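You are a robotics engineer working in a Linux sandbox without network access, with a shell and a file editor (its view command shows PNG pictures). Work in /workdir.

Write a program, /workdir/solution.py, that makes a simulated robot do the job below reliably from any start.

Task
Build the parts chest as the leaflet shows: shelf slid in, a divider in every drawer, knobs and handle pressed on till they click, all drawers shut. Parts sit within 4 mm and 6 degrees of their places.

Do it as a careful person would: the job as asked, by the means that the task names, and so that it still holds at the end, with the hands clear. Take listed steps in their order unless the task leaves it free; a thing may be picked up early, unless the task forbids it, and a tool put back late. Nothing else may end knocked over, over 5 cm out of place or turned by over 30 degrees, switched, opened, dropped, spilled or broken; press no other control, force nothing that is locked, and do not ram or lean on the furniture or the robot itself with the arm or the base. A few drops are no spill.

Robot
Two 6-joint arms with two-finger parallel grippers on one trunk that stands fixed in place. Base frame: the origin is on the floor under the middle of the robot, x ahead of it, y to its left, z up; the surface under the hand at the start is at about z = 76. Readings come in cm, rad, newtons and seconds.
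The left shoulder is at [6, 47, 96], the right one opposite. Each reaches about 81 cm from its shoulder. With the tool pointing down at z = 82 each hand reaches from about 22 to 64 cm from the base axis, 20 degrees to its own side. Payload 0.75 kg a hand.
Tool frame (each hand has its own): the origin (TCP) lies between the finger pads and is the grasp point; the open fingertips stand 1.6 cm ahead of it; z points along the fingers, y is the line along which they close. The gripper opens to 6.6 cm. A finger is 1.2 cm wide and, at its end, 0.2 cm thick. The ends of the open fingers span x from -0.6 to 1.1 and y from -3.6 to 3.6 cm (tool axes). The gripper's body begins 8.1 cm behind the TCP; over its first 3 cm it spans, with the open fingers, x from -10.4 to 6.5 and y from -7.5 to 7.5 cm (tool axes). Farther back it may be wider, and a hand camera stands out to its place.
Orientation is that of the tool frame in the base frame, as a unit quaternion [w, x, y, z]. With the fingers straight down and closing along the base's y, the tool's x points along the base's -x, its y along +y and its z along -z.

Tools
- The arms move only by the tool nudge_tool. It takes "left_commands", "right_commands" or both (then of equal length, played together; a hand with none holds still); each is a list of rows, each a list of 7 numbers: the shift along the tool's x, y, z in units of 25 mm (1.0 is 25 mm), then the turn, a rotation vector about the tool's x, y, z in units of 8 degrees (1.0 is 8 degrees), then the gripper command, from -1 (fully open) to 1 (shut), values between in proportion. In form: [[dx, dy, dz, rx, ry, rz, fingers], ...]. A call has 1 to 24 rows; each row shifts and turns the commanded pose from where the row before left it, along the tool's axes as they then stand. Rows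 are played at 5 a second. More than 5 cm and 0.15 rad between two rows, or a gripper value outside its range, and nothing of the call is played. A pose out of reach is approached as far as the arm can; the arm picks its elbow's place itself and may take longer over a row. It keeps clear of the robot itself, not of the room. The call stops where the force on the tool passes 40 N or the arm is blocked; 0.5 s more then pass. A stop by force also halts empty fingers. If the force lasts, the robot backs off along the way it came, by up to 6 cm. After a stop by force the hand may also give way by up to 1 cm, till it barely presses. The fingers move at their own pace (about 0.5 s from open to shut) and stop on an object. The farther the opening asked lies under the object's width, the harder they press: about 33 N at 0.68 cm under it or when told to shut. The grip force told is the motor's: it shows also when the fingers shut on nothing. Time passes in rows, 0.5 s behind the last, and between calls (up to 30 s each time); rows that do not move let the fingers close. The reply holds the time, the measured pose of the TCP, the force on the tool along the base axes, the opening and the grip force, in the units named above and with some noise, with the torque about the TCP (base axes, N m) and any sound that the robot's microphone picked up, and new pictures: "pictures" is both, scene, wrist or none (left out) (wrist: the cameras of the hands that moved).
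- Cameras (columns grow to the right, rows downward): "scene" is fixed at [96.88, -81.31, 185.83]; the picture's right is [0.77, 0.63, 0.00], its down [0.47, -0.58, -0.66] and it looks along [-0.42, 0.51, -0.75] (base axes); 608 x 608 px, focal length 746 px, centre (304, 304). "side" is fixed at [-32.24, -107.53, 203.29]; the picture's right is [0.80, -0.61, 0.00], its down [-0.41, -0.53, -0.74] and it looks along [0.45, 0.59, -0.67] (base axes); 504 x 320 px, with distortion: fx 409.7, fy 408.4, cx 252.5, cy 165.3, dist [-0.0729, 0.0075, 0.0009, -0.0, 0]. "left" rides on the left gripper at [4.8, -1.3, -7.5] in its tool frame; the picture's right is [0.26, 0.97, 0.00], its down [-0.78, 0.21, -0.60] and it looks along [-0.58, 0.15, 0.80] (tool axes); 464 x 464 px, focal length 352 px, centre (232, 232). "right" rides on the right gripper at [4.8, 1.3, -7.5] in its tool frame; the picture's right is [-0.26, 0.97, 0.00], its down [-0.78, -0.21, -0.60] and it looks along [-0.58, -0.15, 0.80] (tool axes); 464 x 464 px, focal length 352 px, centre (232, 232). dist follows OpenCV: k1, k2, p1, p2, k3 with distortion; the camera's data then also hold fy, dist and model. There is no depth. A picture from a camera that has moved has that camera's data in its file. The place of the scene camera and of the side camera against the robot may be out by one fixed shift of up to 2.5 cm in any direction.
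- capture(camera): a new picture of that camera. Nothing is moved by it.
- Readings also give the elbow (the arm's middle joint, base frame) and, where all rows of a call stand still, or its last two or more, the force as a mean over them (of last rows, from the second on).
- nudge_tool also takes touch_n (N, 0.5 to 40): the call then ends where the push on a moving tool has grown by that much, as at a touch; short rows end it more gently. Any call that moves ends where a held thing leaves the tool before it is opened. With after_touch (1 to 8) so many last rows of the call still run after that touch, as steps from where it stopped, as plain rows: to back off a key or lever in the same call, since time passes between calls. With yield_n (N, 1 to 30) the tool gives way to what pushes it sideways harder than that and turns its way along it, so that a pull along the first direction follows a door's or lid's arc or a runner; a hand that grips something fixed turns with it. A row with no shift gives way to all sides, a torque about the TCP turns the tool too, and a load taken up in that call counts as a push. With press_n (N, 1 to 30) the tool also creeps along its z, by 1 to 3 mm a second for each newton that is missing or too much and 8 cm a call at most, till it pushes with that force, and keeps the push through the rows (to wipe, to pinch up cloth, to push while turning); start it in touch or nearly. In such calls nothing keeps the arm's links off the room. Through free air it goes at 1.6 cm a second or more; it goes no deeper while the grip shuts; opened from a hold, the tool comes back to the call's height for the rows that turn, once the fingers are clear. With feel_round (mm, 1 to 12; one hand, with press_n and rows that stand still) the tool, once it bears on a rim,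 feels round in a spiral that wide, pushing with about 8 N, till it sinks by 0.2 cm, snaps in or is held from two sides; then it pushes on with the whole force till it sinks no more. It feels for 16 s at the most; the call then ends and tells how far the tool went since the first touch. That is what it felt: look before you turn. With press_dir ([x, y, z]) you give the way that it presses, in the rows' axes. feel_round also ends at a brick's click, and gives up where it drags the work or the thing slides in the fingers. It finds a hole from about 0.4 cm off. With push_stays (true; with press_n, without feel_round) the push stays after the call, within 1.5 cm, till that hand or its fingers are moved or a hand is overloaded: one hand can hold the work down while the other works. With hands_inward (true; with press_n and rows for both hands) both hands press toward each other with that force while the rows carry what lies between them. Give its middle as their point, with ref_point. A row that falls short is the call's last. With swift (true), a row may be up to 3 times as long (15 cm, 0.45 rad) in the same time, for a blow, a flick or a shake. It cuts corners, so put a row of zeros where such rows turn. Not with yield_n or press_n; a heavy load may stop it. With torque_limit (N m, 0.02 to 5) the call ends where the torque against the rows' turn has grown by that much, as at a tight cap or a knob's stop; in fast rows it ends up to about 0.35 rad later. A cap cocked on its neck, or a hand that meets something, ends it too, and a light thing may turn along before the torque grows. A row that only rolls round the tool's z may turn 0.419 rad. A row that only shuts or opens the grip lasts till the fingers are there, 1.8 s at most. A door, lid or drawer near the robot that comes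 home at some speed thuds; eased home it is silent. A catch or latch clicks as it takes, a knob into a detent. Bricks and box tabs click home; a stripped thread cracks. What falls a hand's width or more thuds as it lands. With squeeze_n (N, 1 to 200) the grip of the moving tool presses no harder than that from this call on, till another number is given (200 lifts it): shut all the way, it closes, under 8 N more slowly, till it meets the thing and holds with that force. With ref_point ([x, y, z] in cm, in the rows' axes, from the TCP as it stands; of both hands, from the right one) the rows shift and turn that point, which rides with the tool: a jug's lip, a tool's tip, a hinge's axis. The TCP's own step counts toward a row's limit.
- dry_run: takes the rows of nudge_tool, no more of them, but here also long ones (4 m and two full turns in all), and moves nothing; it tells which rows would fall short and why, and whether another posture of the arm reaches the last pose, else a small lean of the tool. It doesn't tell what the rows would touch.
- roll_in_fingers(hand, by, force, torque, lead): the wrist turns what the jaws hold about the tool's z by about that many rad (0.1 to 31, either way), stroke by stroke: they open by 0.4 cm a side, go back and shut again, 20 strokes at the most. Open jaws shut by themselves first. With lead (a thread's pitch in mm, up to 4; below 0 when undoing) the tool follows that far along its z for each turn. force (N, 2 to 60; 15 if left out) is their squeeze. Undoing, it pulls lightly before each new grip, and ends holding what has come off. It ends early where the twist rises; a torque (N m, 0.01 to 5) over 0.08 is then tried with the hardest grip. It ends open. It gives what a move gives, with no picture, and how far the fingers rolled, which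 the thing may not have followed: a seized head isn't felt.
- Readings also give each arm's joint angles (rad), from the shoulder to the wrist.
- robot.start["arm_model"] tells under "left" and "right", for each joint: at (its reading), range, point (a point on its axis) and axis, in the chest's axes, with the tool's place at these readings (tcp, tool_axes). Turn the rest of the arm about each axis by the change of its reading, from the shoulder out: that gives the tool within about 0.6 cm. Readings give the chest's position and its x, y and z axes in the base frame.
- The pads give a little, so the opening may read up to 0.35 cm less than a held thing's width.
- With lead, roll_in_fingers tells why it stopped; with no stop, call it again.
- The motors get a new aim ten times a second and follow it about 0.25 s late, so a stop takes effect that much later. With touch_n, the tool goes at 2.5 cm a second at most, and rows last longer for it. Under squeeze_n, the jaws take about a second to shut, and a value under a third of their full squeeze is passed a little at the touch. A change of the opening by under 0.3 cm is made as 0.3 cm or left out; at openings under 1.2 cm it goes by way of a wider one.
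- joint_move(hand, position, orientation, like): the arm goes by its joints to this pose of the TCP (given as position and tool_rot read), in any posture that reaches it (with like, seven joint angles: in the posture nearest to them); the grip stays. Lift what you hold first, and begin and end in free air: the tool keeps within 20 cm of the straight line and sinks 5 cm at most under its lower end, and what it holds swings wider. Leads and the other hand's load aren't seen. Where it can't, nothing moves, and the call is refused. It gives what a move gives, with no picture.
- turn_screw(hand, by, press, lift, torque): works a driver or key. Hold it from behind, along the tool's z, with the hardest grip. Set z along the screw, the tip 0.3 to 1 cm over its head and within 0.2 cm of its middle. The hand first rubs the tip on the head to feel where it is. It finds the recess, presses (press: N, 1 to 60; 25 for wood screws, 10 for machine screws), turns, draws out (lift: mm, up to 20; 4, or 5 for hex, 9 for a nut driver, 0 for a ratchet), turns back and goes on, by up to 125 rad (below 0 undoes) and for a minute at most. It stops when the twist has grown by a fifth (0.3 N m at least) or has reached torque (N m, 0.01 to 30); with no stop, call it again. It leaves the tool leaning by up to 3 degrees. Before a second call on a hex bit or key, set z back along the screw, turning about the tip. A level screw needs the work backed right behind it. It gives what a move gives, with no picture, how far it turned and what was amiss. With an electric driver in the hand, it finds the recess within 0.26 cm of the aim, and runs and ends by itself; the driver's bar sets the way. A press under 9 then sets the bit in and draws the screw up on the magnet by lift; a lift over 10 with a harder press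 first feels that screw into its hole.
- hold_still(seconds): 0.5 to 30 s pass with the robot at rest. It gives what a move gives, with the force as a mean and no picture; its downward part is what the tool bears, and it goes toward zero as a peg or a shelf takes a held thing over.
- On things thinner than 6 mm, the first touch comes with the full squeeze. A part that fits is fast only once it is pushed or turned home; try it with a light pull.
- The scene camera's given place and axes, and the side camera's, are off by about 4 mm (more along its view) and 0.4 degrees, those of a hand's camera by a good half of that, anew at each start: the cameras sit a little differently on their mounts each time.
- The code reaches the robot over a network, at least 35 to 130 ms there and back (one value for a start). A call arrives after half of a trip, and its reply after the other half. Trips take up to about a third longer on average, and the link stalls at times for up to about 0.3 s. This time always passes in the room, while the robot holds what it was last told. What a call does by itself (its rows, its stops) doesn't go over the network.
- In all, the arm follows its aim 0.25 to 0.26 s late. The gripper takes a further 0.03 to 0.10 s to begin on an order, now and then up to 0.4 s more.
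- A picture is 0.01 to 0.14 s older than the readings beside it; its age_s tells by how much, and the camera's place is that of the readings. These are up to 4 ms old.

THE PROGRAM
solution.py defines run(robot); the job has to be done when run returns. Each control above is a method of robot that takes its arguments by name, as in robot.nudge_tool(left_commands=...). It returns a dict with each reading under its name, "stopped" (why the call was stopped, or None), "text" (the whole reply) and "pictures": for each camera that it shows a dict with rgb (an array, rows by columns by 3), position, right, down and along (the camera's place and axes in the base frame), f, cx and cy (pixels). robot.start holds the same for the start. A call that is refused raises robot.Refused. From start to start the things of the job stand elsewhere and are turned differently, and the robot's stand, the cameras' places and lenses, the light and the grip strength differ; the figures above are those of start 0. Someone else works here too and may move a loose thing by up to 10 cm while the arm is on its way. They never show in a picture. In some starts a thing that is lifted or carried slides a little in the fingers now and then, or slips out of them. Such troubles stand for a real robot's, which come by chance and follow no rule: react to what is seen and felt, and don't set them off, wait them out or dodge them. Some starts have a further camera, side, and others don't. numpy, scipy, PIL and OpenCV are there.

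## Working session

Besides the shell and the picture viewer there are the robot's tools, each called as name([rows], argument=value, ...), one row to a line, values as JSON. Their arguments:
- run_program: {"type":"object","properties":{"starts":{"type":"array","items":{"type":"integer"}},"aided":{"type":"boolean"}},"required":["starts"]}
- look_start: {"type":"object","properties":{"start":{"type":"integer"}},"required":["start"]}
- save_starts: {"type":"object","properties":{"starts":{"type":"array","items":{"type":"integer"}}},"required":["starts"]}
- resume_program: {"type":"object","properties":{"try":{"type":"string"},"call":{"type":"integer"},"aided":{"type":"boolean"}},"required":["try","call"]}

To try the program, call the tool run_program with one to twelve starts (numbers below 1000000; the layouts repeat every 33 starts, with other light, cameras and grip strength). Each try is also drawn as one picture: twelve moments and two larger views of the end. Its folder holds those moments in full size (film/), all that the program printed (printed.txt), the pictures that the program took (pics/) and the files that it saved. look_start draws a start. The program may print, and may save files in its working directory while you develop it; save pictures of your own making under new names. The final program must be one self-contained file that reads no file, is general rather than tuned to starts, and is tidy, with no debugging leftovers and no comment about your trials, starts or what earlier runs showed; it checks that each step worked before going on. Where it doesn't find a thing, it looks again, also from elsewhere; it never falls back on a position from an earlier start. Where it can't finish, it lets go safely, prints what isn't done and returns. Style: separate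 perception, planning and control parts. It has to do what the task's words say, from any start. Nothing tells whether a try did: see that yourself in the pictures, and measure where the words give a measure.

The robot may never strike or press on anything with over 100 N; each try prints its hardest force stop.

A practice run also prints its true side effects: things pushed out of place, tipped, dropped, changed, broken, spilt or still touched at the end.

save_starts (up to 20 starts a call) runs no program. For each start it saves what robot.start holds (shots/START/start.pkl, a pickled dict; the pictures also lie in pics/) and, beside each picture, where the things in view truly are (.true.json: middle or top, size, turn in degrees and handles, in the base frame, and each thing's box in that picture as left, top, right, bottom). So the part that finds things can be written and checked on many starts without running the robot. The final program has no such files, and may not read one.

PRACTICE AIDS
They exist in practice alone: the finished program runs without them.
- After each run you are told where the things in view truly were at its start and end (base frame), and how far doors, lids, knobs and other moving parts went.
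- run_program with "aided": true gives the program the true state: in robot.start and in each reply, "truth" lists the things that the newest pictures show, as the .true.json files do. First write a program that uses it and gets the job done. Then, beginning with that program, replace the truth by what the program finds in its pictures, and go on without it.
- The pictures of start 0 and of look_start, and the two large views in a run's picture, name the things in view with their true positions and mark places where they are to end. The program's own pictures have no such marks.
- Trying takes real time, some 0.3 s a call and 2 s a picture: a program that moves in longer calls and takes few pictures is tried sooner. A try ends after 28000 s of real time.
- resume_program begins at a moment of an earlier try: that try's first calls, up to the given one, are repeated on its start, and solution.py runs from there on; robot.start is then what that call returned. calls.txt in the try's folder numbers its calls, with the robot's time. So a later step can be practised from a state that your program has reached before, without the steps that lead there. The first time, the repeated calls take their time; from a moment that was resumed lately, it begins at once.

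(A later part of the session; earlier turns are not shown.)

```bash
cd /workdir/dev; cat src/30_views.py src/40_edges.py
```

```text
# ---------------------------------------------------------------------------
# Perception: pictures and self-calibration
# ---------------------------------------------------------------------------


STUFFS = ("bench", "steel", "wood", "red", "green")


class View:
    """One picture of a hand's camera; its place and colours follow that arm's calibration."""

    def __init__(self, picture, arm, motors, opening):
        self.rgb = picture["rgb"]
        self.focal = picture["f"]
        self.centre = np.array([picture["cx"], picture["cy"]]) - 0.5
        self.arm, self.motors, self.opening = arm, motors, opening
        self.update()

    def update(self):
        self.tool = self.arm.forward(self.motors + self.arm.offsets)
        self.camera = self.tool @ self.arm.mount

    def tones(self):
        """Lightness, warmth and greenness on a log scale, in which a change counts alike in light and shade."""
        balanced = cv2.transform(self.rgb.astype(np.float32), np.c_[np.diag(1 / self.arm.bench_colour), [16] * 3])
        logs = cv2.log(cv2.GaussianBlur(balanced, (0, 0), 0.7))
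        return cv2.transform(logs, np.array([[1 / 3, 1 / 3, 1 / 3], [1.5, 0, -1.5], [-1, 2, -1]]))

    def stuffs(self):
        """For each stuff, how much each pixel looks like it, from 0 to 255."""
        light, warm, green = cv2.split(cv2.blur(self.tones, (3, 3)))
        leafy = ramp(green, 0.09, 0.17) * ramp(warm, 0.1, -0.05)
        layers = (ramp(np.abs(warm), 0.17, 0.1) * ramp(np.abs(green), 0.07, 0.04) * ramp(light, 3.7, 4.1),
                  ramp(warm, -0.1, -0.3) * (1 - leafy), ramp(warm, 0.2, 0.4) * ramp(green, -0.12, -0.02),
                  ramp(green, -0.15, -0.35), leafy)
        return {name: (255 * layer).astype(np.uint8) for name, layer in zip(STUFFS, layers)}

    def clear(self):
        """The pixels that the hand's own fingers leave free."""
        mask = np.ones(self.rgb.shape[:2], np.uint8)
        for side, index in itertools.product((1, -1), range(len(FINGER) - 1)):
            corners = np.vstack([finger_corners(FINGER[index + k], self.opening, side) for k in (0, 1)])
            pixels, depths = self.project(apply(self.tool, corners))
            hull = cv2.convexHull(np.clip(pixels[depths > 0.2], -9000, 9000).astype(np.int32))
            cv2.fillConvexPoly(mask, hull, 0)
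        return cv2.erode(mask, np.ones((9, 9), np.uint8), borderValue=0)

    def sample(self, image, points):
        cells = np.clip(self.project(points)[0] + 0.5, 0, np.array(image.shape[1::-1]) - 1).astype(int)
        return image[cells[..., 1], cells[..., 0]]

    def shows(self, points):
        return (self.project(points)[1] > 1) & (self.sample(self.clear, points) > 0)

    def shows_in_hand(self, points):
        """Which points lie between the fingers with neither finger before them."""
        local, eye = apply(inverse(self.tool), points), self.arm.mount[:3, 3]
        x, y, z = (local + np.linspace(0.01, 0.6, 25)[:, None, None] * (eye - local)).T
        low, high, inner, _ = (np.interp(-z, -FINGER[:, 0], column) for column in FINGER.T[1:])
        blocked = (z < 1.7) & (x > low - 0.1) & (x < high + 0.1) & (np.abs(y) > self.opening / 2 + inner - 0.02)
        return (np.abs(local[:, 1]) < self.opening / 2 + 0.3) & (np.abs(local[:, 2]) < 5) & ~blocked.any(1)

    def project(self, points):
        """Pixels and depths of points in the base frame."""
        local = (np.asarray(points, float) - self.camera[:3, 3]) @ self.camera[:3, :3]
        depth = local[..., 2]
        return local[..., :2] / np.maximum(depth, 1e-3)[..., None] * self.focal + self.centre, depth

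    def rays(self, pixels):
        flat = (np.asarray(pixels, float) - self.centre) / self.focal
        return flat @ self.camera[:3, :2].T + self.camera[:3, 2]

    def on_level(self, pixels, z):
        rays = self.rays(pixels)
        return self.camera[:3, 3] + rays * ((z - self.camera[2, 3]) / np.minimum(rays[..., 2:], -1e-3))

    def level_homography(self, corner, cell, z):
        """From the cells of a level grid (columns along x, rows along y) to pixels."""
        lens = np.array([[self.focal, 0, self.centre[0]], [0, self.focal, self.centre[1]], [0, 0, 1]])
        origin = np.array([corner[0], corner[1], z]) - self.camera[:3, 3]
        return lens @ self.camera[:3, :3].T @ np.c_[X * cell, Y * cell, origin]


def warp(image, homography, size):
    return cv2.warpPerspective(image, homography, size, flags=cv2.INTER_LINEAR | cv2.WARP_INVERSE_MAP)


def bench_colour(views):
    """The bench's colour in one camera's pictures: the commonest among the bright pixels."""
    pixels = np.vstack([view.rgb[::6, ::6][view.clear[::6, ::6] > 0] for view in views]).astype(float)
    logs = np.log(pixels[(pixels.mean(1) > 90) & (pixels.max(1) < 250)] + 1)
    logs -= logs.mean(1, keepdims=True)
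    colour = np.median(logs, axis=0)
    for _ in range(5):
        colour = logs[np.linalg.norm(logs - colour, axis=1) < 0.05].mean(0)
    return np.exp(colour)


def bench_features(view, cell=0.1, size=520):
    """Pixels, places and descriptors of the specks on the bench, found in a view from straight above."""
    middle = view.on_level(view.centre, TABLE_Z)[:2]
    corner = middle - cell * size / 2
    corner[0] = max(corner[0], 35.0)
    homography = view.level_homography(corner, cell, TABLE_Z)
    grey = cv2.cvtColor(view.rgb, cv2.COLOR_RGB2GRAY)
    top = warp(grey, homography, (size, size))
    mask = cv2.erode((top > 0.4 * np.percentile(grey, 80)).astype(np.uint8), np.ones((9, 9), np.uint8))
    keys, descriptors = cv2.SIFT_create(900, contrastThreshold=0.008).detectAndCompute(top, mask)
    if descriptors is None:
        return np.zeros((0, 2)), np.zeros((0, 2)), np.zeros((0, 128), np.float32)
    cells = np.array([key.pt for key in keys]) - 0.25
    places = corner + cells * cell
    near = np.linalg.norm(places - view.camera[:2, 3], axis=1) < 1.7 * (view.camera[2, 3] - TABLE_Z)
    return cv2.perspectiveTransform(cells[None], homography)[0][near], places[near], descriptors[near]


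def match_features(first, second, reach=7.0):
    """Indices of the features that two views share on one plane."""
    (_, places_a, a), (_, places_b, b) = first, second
    if min(len(a), len(b)) < 12:
        return None
    keep_a = np.flatnonzero(np.all((places_a > places_b.min(0) - 3) & (places_a < places_b.max(0) + 3), 1))
    keep_b = np.flatnonzero(np.all((places_b > places_a.min(0) - 3) & (places_b < places_a.max(0) + 3), 1))
    if min(len(keep_a), len(keep_b)) < 30:
        return None
    pairs = np.array([(keep_a[best.queryIdx], keep_b[best.trainIdx])
                      for best, other in cv2.BFMatcher().knnMatch(a[keep_a], b[keep_b], 2)
                      if best.distance < 0.8 * other.distance], int).reshape(-1, 2)
    pairs = pairs[np.linalg.norm(places_a[pairs[:, 0]] - places_b[pairs[:, 1]], axis=1) < reach]
    if len(pairs) < 10:
        return None
    _, agree = cv2.findHomography(places_a[pairs[:, 0]], places_b[pairs[:, 1]], cv2.RANSAC, 0.2)
    return pairs[agree.ravel() > 0] if agree is not None and agree.sum() >= 10 else None


def bench_point_slopes(view, pixels):
    """Where pixels meet the bench, how that moves with the arm's calibration, and how far off it is."""
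    eye = view.camera[:3, 3]
    points = view.on_level(pixels, TABLE_Z)
    rays = points - eye
    twists = np.zeros((6, 12))
    twists[:, :6] = view.arm.jacobian(view.motors + view.arm.offsets, eye)
    twists[:3, 6:9] = twists[3:, 9:] = view.tool[:3, :3]
    moves = twists[:3].T + cross(twists[3:].T[None], rays[:, None])
    slopes = moves[..., :2] - moves[..., 2:] * (rays[:, :2] / rays[:, 2:])[:, None]
    return points[:, :2], slopes.transpose(0, 2, 1), np.sum(rays ** 2, 1) / -rays[:, 2]


def calibrate(arms, views):
    """Finds both arms' joint offsets and camera mounts so that their views of the bench agree.

    Returns the typical disagreement that is left, in cm, and the number of agreeing points.
    """
    features = [bench_features(view) for view in views]
    links = []
    for i, j in itertools.combinations(range(len(views)), 2):
        pairs = match_features(features[i], features[j])
        if pairs is not None:
            links.append((i, j, features[i][0][pairs[:, 0]], features[j][0][pairs[:, 1]]))
    if not links:
        return math.inf, 0
    spread = np.tile(np.r_[np.array([1.5, 0.6, 0.8, 3, 3, 4]) * DEG, [0.25] * 3, [0.2 * DEG] * 3], 2)
    values = np.concatenate([arms[side].calibration for side in SIDES])
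    for step in range(16):
        normal, pull, gaps = np.diag(spread ** -2.0), -values / spread ** 2, []
        for i, j, pixels_i, pixels_j in links:
            rows, miss, distance = np.zeros((len(pixels_i), 2, 24)), 0.0, 0.0
            for view, pixels, sign in ((views[i], pixels_i, 1), (views[j], pixels_j, -1)):
                points, slopes, far = bench_point_slopes(view, pixels)
                first = 12 * SIDES.index(view.arm.side)
                rows[:, :, first:first + 12] += sign * slopes
                miss, distance = miss + sign * points, distance + far
            gap = np.linalg.norm(miss, axis=1)
            noise = max(0.001, 0.04 * 0.6 ** step) * distance
            weights = np.repeat(1 / (noise ** 2 + gap ** 2) / (1 + len(gap) / 25), 2)
            rows = rows.reshape(-1, 24)
            normal += rows.T @ (rows * weights[:, None])
            pull -= rows.T @ (weights * miss.ravel())
            gaps.append(gap)
        values = values + np.linalg.solve(normal, pull)
        for index, side in enumerate(SIDES):
            arms[side].set_calibration(values[12 * index:12 * index + 12])
        for view in views:
            view.update()
    gaps = np.concatenate(gaps)
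    return float(np.median(gaps)), int(np.sum(gaps < 0.15))
# ---------------------------------------------------------------------------
# Perception: fitting a shape's edges to pictures
# ---------------------------------------------------------------------------

PROFILE = np.arange(-40, 41)
RANDOM = np.random.default_rng(0)


class Solids:
    """The boxes of several placed shapes, for rays and distances."""

    def __init__(self, placed):
        placed = list(placed)
        self.centres = np.reshape([point for shape, frame in placed for point in apply(frame, shape.centres)], (-1, 3))
        self.halves = np.reshape([half for shape, _ in placed for half in shape.halves], (-1, 3))
        self.axes = np.reshape([frame[:3, :3] for shape, frame in placed for _ in shape.halves], (-1, 3, 3))

    def local(self, points, chosen=slice(None)):
        return (points[None] - self.centres[chosen, None]) @ self.axes[chosen]

    def hide(self, eye, points, slack=0.04):
        """Which points lie behind a box as seen from the eye."""
        start = self.local(eye[None])
        ways = self.local(points) - start + 1e-9
        halves = np.maximum(self.halves - slack, 0.02)[:, None]
        first, second = (-halves - start) / ways, (halves - start) / ways
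        enter, leave = np.minimum(first, second).max(2), np.maximum(first, second).min(2)
        return np.any((enter < leave) & (enter < 0.995) & (leave > 0), axis=0)


def lump_outlines(lumps, view):
    """Places and spans of the outlines of round bodies; the nearer ones hide the farther."""
    points, spans, hulls = [], [], []
    for lump in sorted(lumps, key=lambda cloud: np.linalg.norm(cloud.mean(0) - view.camera[:3, 3])):
        pixels = view.project(lump)[0].astype(np.float32)
        order = cv2.convexHull(pixels, returnPoints=False).ravel()
        for first, second in zip(order, np.roll(order, 1)):
            middle = tuple(map(float, (pixels[first] + pixels[second]) / 2))
            if all(cv2.pointPolygonTest(hull, middle, True) < -1 for hull in hulls):
                points.append((lump[first] + lump[second]) / 2)
                spans.append(lump[second] - lump[first])
        hulls.append(pixels[order])
    return np.array(points), np.array(spans)


def seen_pieces(shape, frame, view, solids):
    """Places and spans of the pieces of a shape's edges that a picture can show."""
    eye = view.camera[:3, 3]
    points, spans = apply(frame, shape.points), shape.spans @ frame[:3, :3].T
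    across = cross(spans, points - eye)
    points = points + across * (shape.radii / (np.linalg.norm(across, axis=1) + 1e-9))[:, None]
    if shape.lumps:
        points, spans = lump_outlines([apply(frame, lump) for lump in shape.lumps], view)
    seen = view.shows(points) | view.shows_in_hand(points)
    seen[seen] = ~solids.hide(eye, points[seen])
    return points[seen], spans[seen]


def edge_profiles(shape, frame, views, others, ways):
    """For each piece of edge: how edge-like the picture is across it, and how the ways of moving shift it.

    Shifts are in steps of the profile, which are a pixel or less apart for small ways.
    """
    solids = Solids(list(others) + [(shape, frame)] * shape.opaque)
    strengths, slopes, steps = [np.zeros((0, len(PROFILE)))], [np.zeros((0, len(ways)))], [np.zeros(0)]
    for view in views:
        points, spans = seen_pieces(shape, frame, view, solids)
        pixels = view.project(points)[0]
        along = view.project(points + spans / 2)[0] - view.project(points - spans / 2)[0]
        lengths = np.linalg.norm(along, axis=1)
        long = lengths > 1.5
        if not long.any():
            continue
        points, pixels, along = points[long], pixels[long], along[long]
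        normals = along[:, ::-1] * (1, -1) / lengths[long, None]
        moves = ways[:, None, :3] + cross(ways[:, None, 3:], (points - frame[:3, 3])[None])
        slope = 100 * np.sum((view.project(points + moves / 100)[0] - pixels) * normals, axis=2).T
        step = np.maximum(0.4, np.linalg.norm(slope, axis=1) * 2.5 / PROFILE[-1])
        samples = (pixels[:, None, None] + (normals * step[:, None])[:, None, None] * PROFILE[:, None]
                   + along[:, None, None] * np.linspace(-0.4, 0.4, 5)[:, None, None]).astype(np.float32)
        samples = samples.reshape(-1, len(PROFILE), 2)
        tones = cv2.remap(view.tones, samples, None, cv2.INTER_LINEAR, borderMode=cv2.BORDER_REPLICATE)
        change = np.gradient(tones.reshape(len(points), 5, -1, 3).mean(1), axis=1)
        contrast = np.linalg.norm(change, axis=2) / np.minimum(step, 1.0)[:, None]
        clear = cv2.remap(view.clear, samples, None, cv2.INTER_NEAREST).reshape(len(points), 5, -1).min(1)
        clear[~view.shows(points)] = 1
        strengths.append(np.where(clear > 0, contrast / (contrast + 0.06), 0.3))
        slopes.append(slope / step[:, None])
        steps.append(step)
    return np.vstack(strengths).astype(np.float32), np.vstack(slopes), np.concatenate(steps)


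def sample_profiles(strengths, shifts):
    """Each profile's strength at a number of shifts."""
    rows = np.broadcast_to(np.arange(len(strengths), dtype=np.float32)[:, None], shifts.shape)
    return cv2.remap(strengths, (shifts + PROFILE[-1]).astype(np.float32), np.ascontiguousarray(rows),
                     cv2.INTER_LINEAR, borderMode=cv2.BORDER_REPLICATE)


def best_move(strengths, slopes, count):
    """The mix of the ways of moving that lays the pieces on the strongest edges, by an annealed search."""
    size = slopes.shape[1]
    curvature = slopes.T @ slopes / len(slopes)
    guesses = np.vstack([np.zeros(size), RANDOM.normal(size=(3 * count, size))])
    for blur in (4.0, 2.8, 2.0, 1.4, 1.0, 0.7, 0.4, 0.2, 0.1):
        smooth = cv2.GaussianBlur(strengths, (0, 1), max(blur / 2, 0.5))
        scores = sample_profiles(smooth, slopes @ guesses.T).sum(0) - 0.15 * np.sum(guesses ** 2, axis=1)
        best = guesses[np.argsort(-scores)[:count // 16]]
        stride = np.linalg.cholesky(np.linalg.inv(curvature * size / blur ** 2 + np.eye(size) * 16 / blur))
        guesses = np.vstack([best, np.repeat(best, 15, axis=0) + RANDOM.normal(size=(15 * len(best), size)) @ stride.T])
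    return best.mean(0)


def fit_edges(shape, frame, views, ways, others=(), rounds=(1.0, 0.25), count=320):
    """Lays a shape onto its edges in the pictures.

    ways are the twists, one standard deviation long, by which it may be off. Returns the pose,
    the share of the visible pieces that found an edge, and the number of those pieces.
    """
    ways = np.array(ways, float)
    for scale in rounds:
        strengths, slopes, _ = edge_profiles(shape, frame, views, others, ways * scale)
        if len(slopes) < 6:
            return frame, 0.0, 0
        frame = nudged(frame, best_move(strengths, slopes, count) @ ways * scale)
    return (frame, *edge_support(shape, frame, views, others))


def edge_support(shape, frame, views, others=()):
    strengths = edge_profiles(shape, frame, views, others, np.zeros((1, 6)))[0]
    if not len(strengths):
        return 0.0, 0
    here = strengths[:, PROFILE[-1] - 2:PROFILE[-1] + 3].max(1)
    return float(np.mean(np.clip((here - np.median(strengths, axis=1)) / 0.25, 0, 1))), len(here)


def level_ways(shift, turn):
    return [np.r_[X * shift, 0, 0, 0], np.r_[Y * shift, 0, 0, 0], np.r_[0, 0, 0, Z * turn]]


def tilting_ways(lift, tilt):
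    return [np.r_[Z * lift, 0, 0, 0], np.r_[0, 0, 0, X * tilt], np.r_[0, 0, 0, Y * tilt]]


def held_ways(tool, frame, slide, swivel, wobble=1.0 * DEG):
    """A thing between the pads may slide along them and swivel on them, but hardly move otherwise."""
    x, y, z = tool[:3, :3].T
    lever = frame[:3, 3] - apply(tool, Z * 0.8)
    return ([np.r_[shift, 0, 0, 0] for shift in (x * slide, y * 0.04, z * slide)]
            + [np.r_[cross(turn, lever), turn] for turn in (x * wobble, y * swivel, z * wobble)])
```

```bash
cd /workdir/dev; cat src/45_finding.py src/50_world.py src/52_grips.py
```

```text
# ---------------------------------------------------------------------------
# Perception: finding things by their colour in charts of the bench
# ---------------------------------------------------------------------------

WHOLE_BENCH = np.array([(30.0, -76.0), (86.0, 68.0)])


class Chart:
    """Several views laid over each other on a level grid; columns run along x and rows along y."""

    def __init__(self, views, area=WHOLE_BENCH, cell=0.35):
        self.views, self.corner, self.cell = views, np.array(area[0], float), cell
        self.size = tuple(int(count) for count in (area[1] - self.corner) / cell)
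        self.places = self.corner + cell * np.stack(np.meshgrid(*map(np.arange, self.size)), -1)
        self.open = np.ones(self.size[::-1], bool)

    def share(self, stuff, height, prior=0.0):
        """How far the views agree that each cell at a height shows a stuff, and the weight of those views."""
        total, weight = np.zeros(self.open.shape, np.float32), np.zeros(self.open.shape, np.float32)
        for view in self.views:
            homography = view.level_homography(self.corner, self.cell, TABLE_Z + height)
            columns, rows = (np.arange(count, dtype=np.float32) for count in self.size)
            depth = (homography[2, 0] * columns + homography[2, 2]).astype(np.float32) \
                + (homography[2, 1] * rows).astype(np.float32)[:, None]
            usable = view.clear if stuff == "green" else view.clear & (view.stuffs["green"] < 128)
            layers = warp(cv2.merge([view.stuffs[stuff] * usable, usable * 255]), homography, self.size)
            sharpness = np.where(depth > 1, 30 / np.maximum(depth, 18), 0) ** 3 / 255
            total += sharpness * layers[..., 0]
            weight += sharpness * layers[..., 1]
        return (total + 0.15 * prior) / (weight + 0.15) * self.open, weight

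    def covered(self, outline):
        cells = np.round((np.asarray(outline)[:, :2] - self.corner) / self.cell * 16).astype(np.int32)
        return cv2.fillConvexPoly(np.zeros(self.open.shape, np.uint8), cv2.convexHull(cells), 1, shift=4) > 0

    def stencil(self, rectangles, yaw, radius):
        image = np.zeros((2 * radius + 1,) * 2, np.uint8)
        for x0, x1, y0, y1 in rectangles:
            corners = np.array([(x0, y0), (x1, y0), (x1, y1), (x0, y1)]) @ rot_z(yaw)[:2, :2].T
            cv2.fillConvexPoly(image, np.round((corners / self.cell + radius) * 16).astype(np.int32), 255, shift=4)
        return image.astype(np.float32)

    def matches(self, share, inside, around, yaws, apart, most, least=0.3):
        """The best poses and scores of a pattern that has the stuff inside and none around it."""
        radius = int(np.max(np.hypot(*np.abs(np.array(around)).reshape(-1, 2, 2).max(2).T)) / self.cell) + 2
        best, turned = np.full(share.shape, -1, np.float32), np.zeros(share.shape)
        for yaw in yaws:
            core = self.stencil(inside, yaw, radius)
            rim = np.maximum(self.stencil(around, yaw, radius) - cv2.dilate(core, None), 0)
            score = cv2.filter2D(share, -1, core / core.sum() - rim / rim.sum(), borderType=cv2.BORDER_CONSTANT)
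            turned[score > best] = yaw
            best = np.maximum(best, score)
        found = []
        while len(found) < most and best.max() > least:
            cell = np.unravel_index(best.argmax(), best.shape)
            found.append((flat_pose(*self.places[cell], turned[cell]), float(best[cell])))
            best[np.linalg.norm(self.places - self.places[cell], axis=2) < apart] = -1
        return found

    def slabs(self, share, shape, most, least=0.3, rim=1.2, step=7.5):
        """Poses and scores of patches with a shape's outline."""
        x, y = shape.high[:2] - self.cell / 2
        return self.matches(share, [(-x, x, -y, y)], [(-x - rim, x + rim, -y - rim, y + rim)],
                            np.arange(-90, 90, step) * DEG, 1.8 * min(x, y), most, least)


def around(frame, reach):
    return frame[:2, 3] + np.array([[-reach], [reach]])


def nearest_views(views, frame, count):
    """The views that show a place, the closest first."""
    showing = [view for view in views if view.shows(frame[:3, 3] + Z)]
    return sorted(showing, key=lambda view: np.linalg.norm(view.camera[:3, 3] - frame[:3, 3]))[:count]


def facing(shape, feature, frame, views, others):
    """The frame or its opposite, whichever has the feature of the front where the pictures show it."""
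    def evidence(candidate):
        support, count = edge_support(feature, candidate, views, [(shape, candidate), *others])
        return (support - 0.4) * count
    return max((frame, turned(frame)), key=evidence)


def find_leaflet(chart):
    share = 1 - chart.share("bench", 0.3, prior=0.3)[0] ** 0.5
    found = chart.matches(share, [(0, 7, -20.5, 20.5)], [(-4, 7, -25, 25)], np.arange(-30, 31, 3) * DEG, 30, 1)
    if not found:
        return None
    frame = found[0][0] @ pose(axes=rot_y(LEAFLET_LEAN))
    return fit_edges(LEAFLET, frame, chart.views, level_ways(0.7, 1.5 * DEG))[0]


def find_case(chart, others):
    share = chart.share("green", CASE_TOP, prior=0.6)[0] ** 3
    for frame, _ in chart.slabs(share, CASE, 1):
        views = nearest_views(chart.views, shifted(frame, Z * 7), 8)
        frame = fit_edges(CASE, frame, views, level_ways(0.5, 3 * DEG) + tilting_ways(0.05, 0)[:1], others)[0]
        return facing(CASE, CASE_MOUTH, frame, views, others)
    return None


def find_drawers(chart, others, most):
    found = []
    for frame, _ in chart.slabs(chart.share("steel", DRAWER_TOP)[0] ** 1.5, DRAWER, most + 3, rim=0.9):
        views = nearest_views(chart.views, frame, 4)
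        frame, support, _ = fit_edges(DRAWER, frame, views, level_ways(0.3, 4 * DEG), others)
        if support > 0.45:
            found.append((support, facing(DRAWER, DRAWER_HOLE, frame, views, others)))
    return [frame for _, frame in sorted(found, key=lambda entry: -entry[0])[:most]]


def find_shelf(chart, others):
    """The shelf may lie on the bench, on its rest or half on it."""
    fits = []
    for flat, _ in chart.slabs(chart.share("steel", 1.2)[0], SHELF, 1):
        views = nearest_views(chart.views, flat, 4)
        ways = level_ways(0.4, 3 * DEG) + tilting_ways(0.5, 6 * DEG)
        fits += [fit_edges(SHELF, shifted(flat, Z * height), views, ways, others, (1.0, 0.5, 0.2))
                 for height in (0.3, 1.0, 1.7)]
    return best_fit(fits, 0.4)


def best_fit(fits, least):
    fits = [(support - 2 / count, frame) for frame, support, count in fits if support > least]
    return max(fits, key=lambda entry: entry[0])[1] if fits else None


def find_handle(chart, others):
    """The handle lies on its side, in the open."""
    share = np.sqrt(chart.share("steel", 0.6)[0])
    share = np.maximum(share - cv2.morphologyEx(share, cv2.MORPH_OPEN, np.ones((int(2.2 / chart.cell),) * 2)), 0)
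    bars = [(-0.2, 0.2, -3.2, 3.2), (0.5, 2.6, 3.8, 4.2), (0.5, 2.6, -4.2, -3.8)]
    ways = level_ways(0.25, 4 * DEG) + tilting_ways(0.15, 3 * DEG)
    fits = []
    for flat, score in chart.matches(share, bars, [(-1.5, 4.2, -5.4, 5.4)], np.arange(0, 360, 7.5) * DEG, 3, 4, 0.15):
        frame = flat @ HANDLE_LYING
        frame, support, count = fit_edges(HANDLE, frame, nearest_views(chart.views, frame, 4), ways, others)
        fits.append((frame, support * (0.5 + score), count))
    return best_fit(fits, 0.35)


def find_knobs(chart, most):
    share = chart.share("red", KNOB_RADIUS)[0]
    found = chart.matches(share, [(-0.5, 0.5, -0.5, 0.5)], [(-2.2, 2.2, -2.2, 2.2)], [0.0], 1.6, most, least=0.4)
    return [aim_knob(nearest_views(chart.views, flat, 4), flat) for flat, _ in found]


def aim_knob(views, near):
    """The pose of a knob that lies on its side: the red middle, and the way its steel pin points."""
    chart = Chart(views, around(near, 2.6), 0.1)
    red, steel = chart.share("red", KNOB_RADIUS)[0], chart.share("steel", KNOB_RADIUS)[0]
    weights = red ** 4 * (np.linalg.norm(chart.places - near[:2, 3], axis=2) < 1.6) + 1e-9
    middle = np.tensordot(weights, chart.places, 2) / weights.sum()
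    offsets = chart.places - middle
    pin = steel ** 2 * (np.abs(np.linalg.norm(offsets, axis=2) - 1.3) < 0.3)
    bearings = np.arctan2(offsets[..., 1], offsets[..., 0])
    yaws = np.arange(0, 360, 6) * DEG
    scores = np.array([np.sum(pin * np.exp(12 * np.cos(bearings - yaw) - 12)) for yaw in yaws])
    peaks = np.flatnonzero((scores >= np.roll(scores, 1)) & (scores >= np.roll(scores, -1)))
    fits = [fit_edges(KNOB, flat_pose(*middle, yaws[peak], TABLE_Z + KNOB_RADIUS) @ pose(X * KNOB_LENGTH / 2),
                      views[:2], level_ways(0.12, 7 * DEG), count=160)
            for peak in sorted(peaks, key=lambda index: -scores[index])[:3]]
    return max(fits, key=lambda fit: fit[1])[0]


def find_woodwork(chart):
    """The two strips, the rack and the shelf's rest, as far as they show."""
    found = []
    share = np.sqrt(chart.share("wood", 1.3, prior=0.1)[0])
    share[chart.places[..., 1] > 30] = 0
    for shape in (LONG_STRIP, RACK, SHORT_STRIP):
        filled = cv2.morphologyEx(share, cv2.MORPH_CLOSE, np.ones((4, 4))) if shape is RACK else share
        for frame, _ in chart.slabs(filled, shape, 1, step=4):
            frame = fit_edges(shape, frame, nearest_views(chart.views, frame, 4), level_ways(0.3, 2 * DEG))[0]
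            share[chart.covered(footprint(shape, frame, 1.2))] = 0
            found.append((shape, frame))
    rails = [(-3.8, 3.8, 4.4, 5.7), (-3.8, 3.8, -5.7, -4.4), (-1, 1, -4.4, 4.4)]
    rests = chart.matches(share, rails, [(-5, 5, -7, 7)], np.arange(-90, 90, 5) * DEG, 9, 1, 0.25)
    return found + [(REST, frame) for frame, _ in rests]


def footprint(shape, frame, margin=0.0):
    bounds = zip(shape.low - margin, shape.high + margin)
    return apply(frame, list(itertools.product(*bounds)))[:, :2]


def find_bench_edge(chart):
    """The x at which the bench begins."""
    profile = np.median(chart.share("bench", 0, prior=0.5)[0], axis=0)
    xs = chart.places[0, :, 0]
    return float(np.max(xs[(profile < 0.6) & (xs < 44)], initial=xs[0])) + chart.cell


def find_clutter(chart, things, edge):
    """Places of whatever else stands on the bench; its height is not known."""
    share, weight = chart.share("bench", 1.0, prior=0.5)
    foreign = (share < 0.3) & (weight > 0.2) & (chart.places[..., 0] > edge + 8) & chart.open
    for shape, frame in things:
        foreign &= ~chart.covered(footprint(shape, frame, 3.5))
    _, labels, sizes, _ = cv2.connectedComponentsWithStats(foreign.astype(np.uint8))
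    return chart.places[foreign & (sizes[labels, cv2.CC_STAT_AREA] * chart.cell ** 2 > 25)]


def find_things(views):
    """Shapes and poses of all that stands loose on the bench, the bench's edge and the clutter."""
    chart, open_chart = Chart(views), Chart(views)
    things = []

    def add(shape, frames, margin=0.6):
        for frame in frames:
            if frame is not None:
                things.append((shape, frame))
                open_chart.open &= ~chart.covered(footprint(shape, frame, margin))

    edge = find_bench_edge(chart)
    leaflet = find_leaflet(chart)
    if leaflet is not None:
        things.append((LEAFLET, leaflet))
        chart.open &= ~chart.covered(apply(leaflet, [(x, y, 0) for x in (2, 40) for y in (-24, 24)]))
        open_chart.open &= chart.open
    add(CASE, [find_case(open_chart, [])])
    tall = [entry for entry in things if entry[0] is CASE]
    things += find_woodwork(open_chart)
    things += [(KNOB, frame) for frame in find_knobs(open_chart, 6)]
    add(SHELF, [find_shelf(open_chart, tall)])
    add(DRAWER, find_drawers(open_chart, tall, 6), 1.0)
    add(HANDLE, [find_handle(open_chart, tall)])
    return things, edge, find_clutter(chart, things, edge)
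# ---------------------------------------------------------------------------
# Planning: what stands where, and what is in the way
# ---------------------------------------------------------------------------


class Thing:
    """A loose thing, with the shapes and seats of the parts that have been fitted to it."""

    def __init__(self, shape, frame):
        self.shape, self.frame, self.fitted = shape, frame, []

    def placed(self, frame=None):
        frame = self.frame if frame is None else frame
        return [(self.shape, frame)] + [(shape, frame @ seat) for shape, seat in self.fitted]

    def has(self, shape):
        return any(shape is fitted for fitted, _ in self.fitted)

    @property
    def underside(self):
        return np.vstack([apply(seat, shape.underside) for shape, seat in self.placed(np.eye(4))
                          if shape is self.shape or shape is KNOB])


class World:
    def __init__(self, things, edge, clutter):
        self.things, self.edge, self.clutter = things, edge, clutter

    def all(self, shape):
        return [thing for thing in self.things if thing.shape is shape]

    def placed(self, *without):
        return [entry for thing in self.things if thing not in without for entry in thing.placed()]

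    def relief(self, *without):
        return Relief(self.placed(*without), self.clutter)


class Relief:
    """The height of all that stands on the bench, on a grid."""

    CELL, CORNER, SIZE = 0.2, np.array([26.0, -80.0]), (310, 780)

    def __init__(self, placed, clutter):
        self.heights = np.zeros(self.SIZE[::-1], np.float32)
        cells = self.cells(clutter)
        self.heights[cells[1], cells[0]] = 60
        self.heights = cv2.dilate(self.heights, np.ones((15, 15), np.uint8))
        slabs = []
        for shape, frame in placed:
            boxes = zip(shape.centres, shape.halves)
            if shape is LEAFLET:
                boxes = [((4, 0, z), (4, 21, 1)) for z in range(1, 31, 2)]
            elif shape is DRAWER:
                boxes = [(shape.middle, shape.high - shape.middle)]
            for centre, half in boxes:
                corners = apply(frame, centre + half * np.array(list(itertools.product((-1, 1), repeat=3))))
                slabs.append((corners[:, 2].max() - TABLE_Z, corners[:, :2]))
        standing = np.zeros_like(self.heights)
        for height, outline in sorted(slabs, key=lambda slab: slab[0]):
            cells = np.round((outline - self.CORNER) / self.CELL * 16).astype(np.int32)
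            cv2.fillConvexPoly(standing, cv2.convexHull(cells), float(height), shift=4)
        self.heights = np.maximum(self.heights, standing)
        self.widened = {}

    def cells(self, points):
        return [np.clip((points[..., axis] - self.CORNER[axis]) / self.CELL + 0.5, 0, self.SIZE[axis] - 1)
                .astype(np.int32) for axis in (0, 1)]

    def under(self, points, reach):
        """The greatest height within a level distance of each point."""
        radius = round(reach / self.CELL)
        if radius not in self.widened:
            disc = cv2.getStructuringElement(cv2.MORPH_ELLIPSE, (2 * radius + 1,) * 2)
            self.widened[radius] = cv2.dilate(self.heights, disc)
        columns, rows = self.cells(points)
        return self.widened[radius][rows, columns]

    def clears(self, frames, points, margin, radius=0.0, floor=0.0):
        """For each frame, whether balls round these of its points keep a margin from the things.

        From the bare bench they need only keep the distance floor.
        """
        points = apply_each(frames, points)
        heights = self.under(points, margin + radius)
        return np.all(points[..., 2] - radius - TABLE_Z >= np.where(heights > 0, heights + margin, floor), axis=1)

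    def clears_hand(self, tools, opening, margin, floor=0.0):
        return (self.clears(tools, finger_points(round(opening, 1)), margin, floor=floor)
                & self.clears(tools, BALLS, 0.3 + margin, BALL_RADIUS, 0.5))

    def crowding(self, tools, opening):
        """A cost for the hand's nearness to things, infinite where it would touch them."""
        costs = np.where(self.clears_hand(tools, opening, 0.0), 4.0, np.inf)
        for margin, cost in ((0.4, 1.2), (1.0, 0.0)):
            fits = np.flatnonzero(costs < np.inf)
            costs[fits[self.clears_hand(tools[fits], opening, margin)]] = cost
        return costs
# ---------------------------------------------------------------------------
# Planning: the ways to hold each part
# ---------------------------------------------------------------------------


class Grip:
    """The tool's pose in a part's frame, given by the fingertips' place and angles in degrees."""

    def __init__(self, tips, yaw, pitch, width, opening, cost=0.0, lean=0.0, resting=np.eye(4)):
        self.pose = inverse(resting) @ pose(tips, tool_axes(yaw * DEG, pitch * DEG, lean * DEG)) @ pose(-FINGERTIP)
        self.tips, self.yaw, self.pitch, self.lean = np.array(tips, float), yaw, pitch, lean
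        self.width, self.opening, self.cost = width, opening, cost


def lowest_tips(pitch, gap):
    """The height of the fingertips' middle when their lower corner is a gap above a surface."""
    return gap + 0.5 * abs(math.sin(pitch * DEG))


CASE_GRIPS = [Grip((0, y, CASE_TOP + lowest_tips(pitch, 0.1)), yaw, pitch, 1.4, 3.2,
                   pitch / 25 + abs(math.cos(yaw * DEG)))
              for y in (-SOCKET_Y, SOCKET_Y) for yaw in range(0, 360, 30) for pitch in (0, 20, 35)]

SHELF_GRIPS = [Grip((x * math.cos(yaw * DEG), y, SHELF_PLATE + lowest_tips(pitch, 0.15)), yaw, pitch, 0.12, 2.0,
                    abs(lean) / 2.5 + abs(x) / 5 + 2 * (pitch > 45), lean)
               for y in (-RIB_Y, RIB_Y) for yaw in (0, 180) for lean in (0, -8, 8, -16, 16)
               for x, pitch in ((0, 0), (0, 20), (0, 40), (-2.7, 25), (-2.7, 40), (-2.7, 50))]

DIVIDER_GRIPS = [Grip((0, 0, DIVIDER_TOP - 1.1), yaw, pitch, 0.16, 1.8, pitch / 20)
                 for yaw in (90, -90) for pitch in (0, 15, 30)]

DRAWER_GRIPS = [Grip((x * math.cos(yaw * DEG), 0, z), yaw, pitch, 5.1, 6.2, abs(x) / 5 + (z > 2) * 2 + (pitch < 0))
                for yaw in (0, 180) for z in (1.4, 2.4)
                for x, pitch in ((2.3, -20), (2.3, 0), (0, 0), (0.5, 20), (1, 40), (-2.6, 25), (-2.6, 42))]

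KNOB_GRIPS = [Grip((-0.85 + 0.4 * math.sin(pitch * DEG) * math.cos(yaw * DEG), 0,
                    lowest_tips(pitch, 0.2) - KNOB_RADIUS), yaw, pitch, 1.6, opening, (pitch < 0) + (opening < 3))
              for yaw in (0, 180) for pitch in (-20, 0, 20, 40) for opening in (3.2, 2.4)]

HANDLE_GRIPS = ([Grip((BAR_Z - 0.9 + 0.35 * math.sin(pitch * DEG), y, lowest_tips(pitch, 0.05)), 0, pitch, 0.95, 2.0,
                      resting=HANDLE_LYING) for y in (-SOCKET_Y, SOCKET_Y) for pitch in (10, 22)]
                + [Grip((0, y, lowest_tips(pitch, 0.05)), yaw, pitch, 0.93, 2.4, abs(y) / 2, resting=HANDLE_LYING)
                   for y in (-1.8, 0, 1.8) for yaw in (-90, 90) for pitch in (0, 20)])

GRIPS = {CASE: CASE_GRIPS, SHELF: SHELF_GRIPS, DIVIDER: DIVIDER_GRIPS, DRAWER: DRAWER_GRIPS, KNOB: KNOB_GRIPS,
         HANDLE: HANDLE_GRIPS}
RESTING = {CASE: np.eye(4), SHELF: np.eye(4), DRAWER: np.eye(4), KNOB: pose(Z * KNOB_RADIUS), HANDLE: HANDLE_LYING}
```

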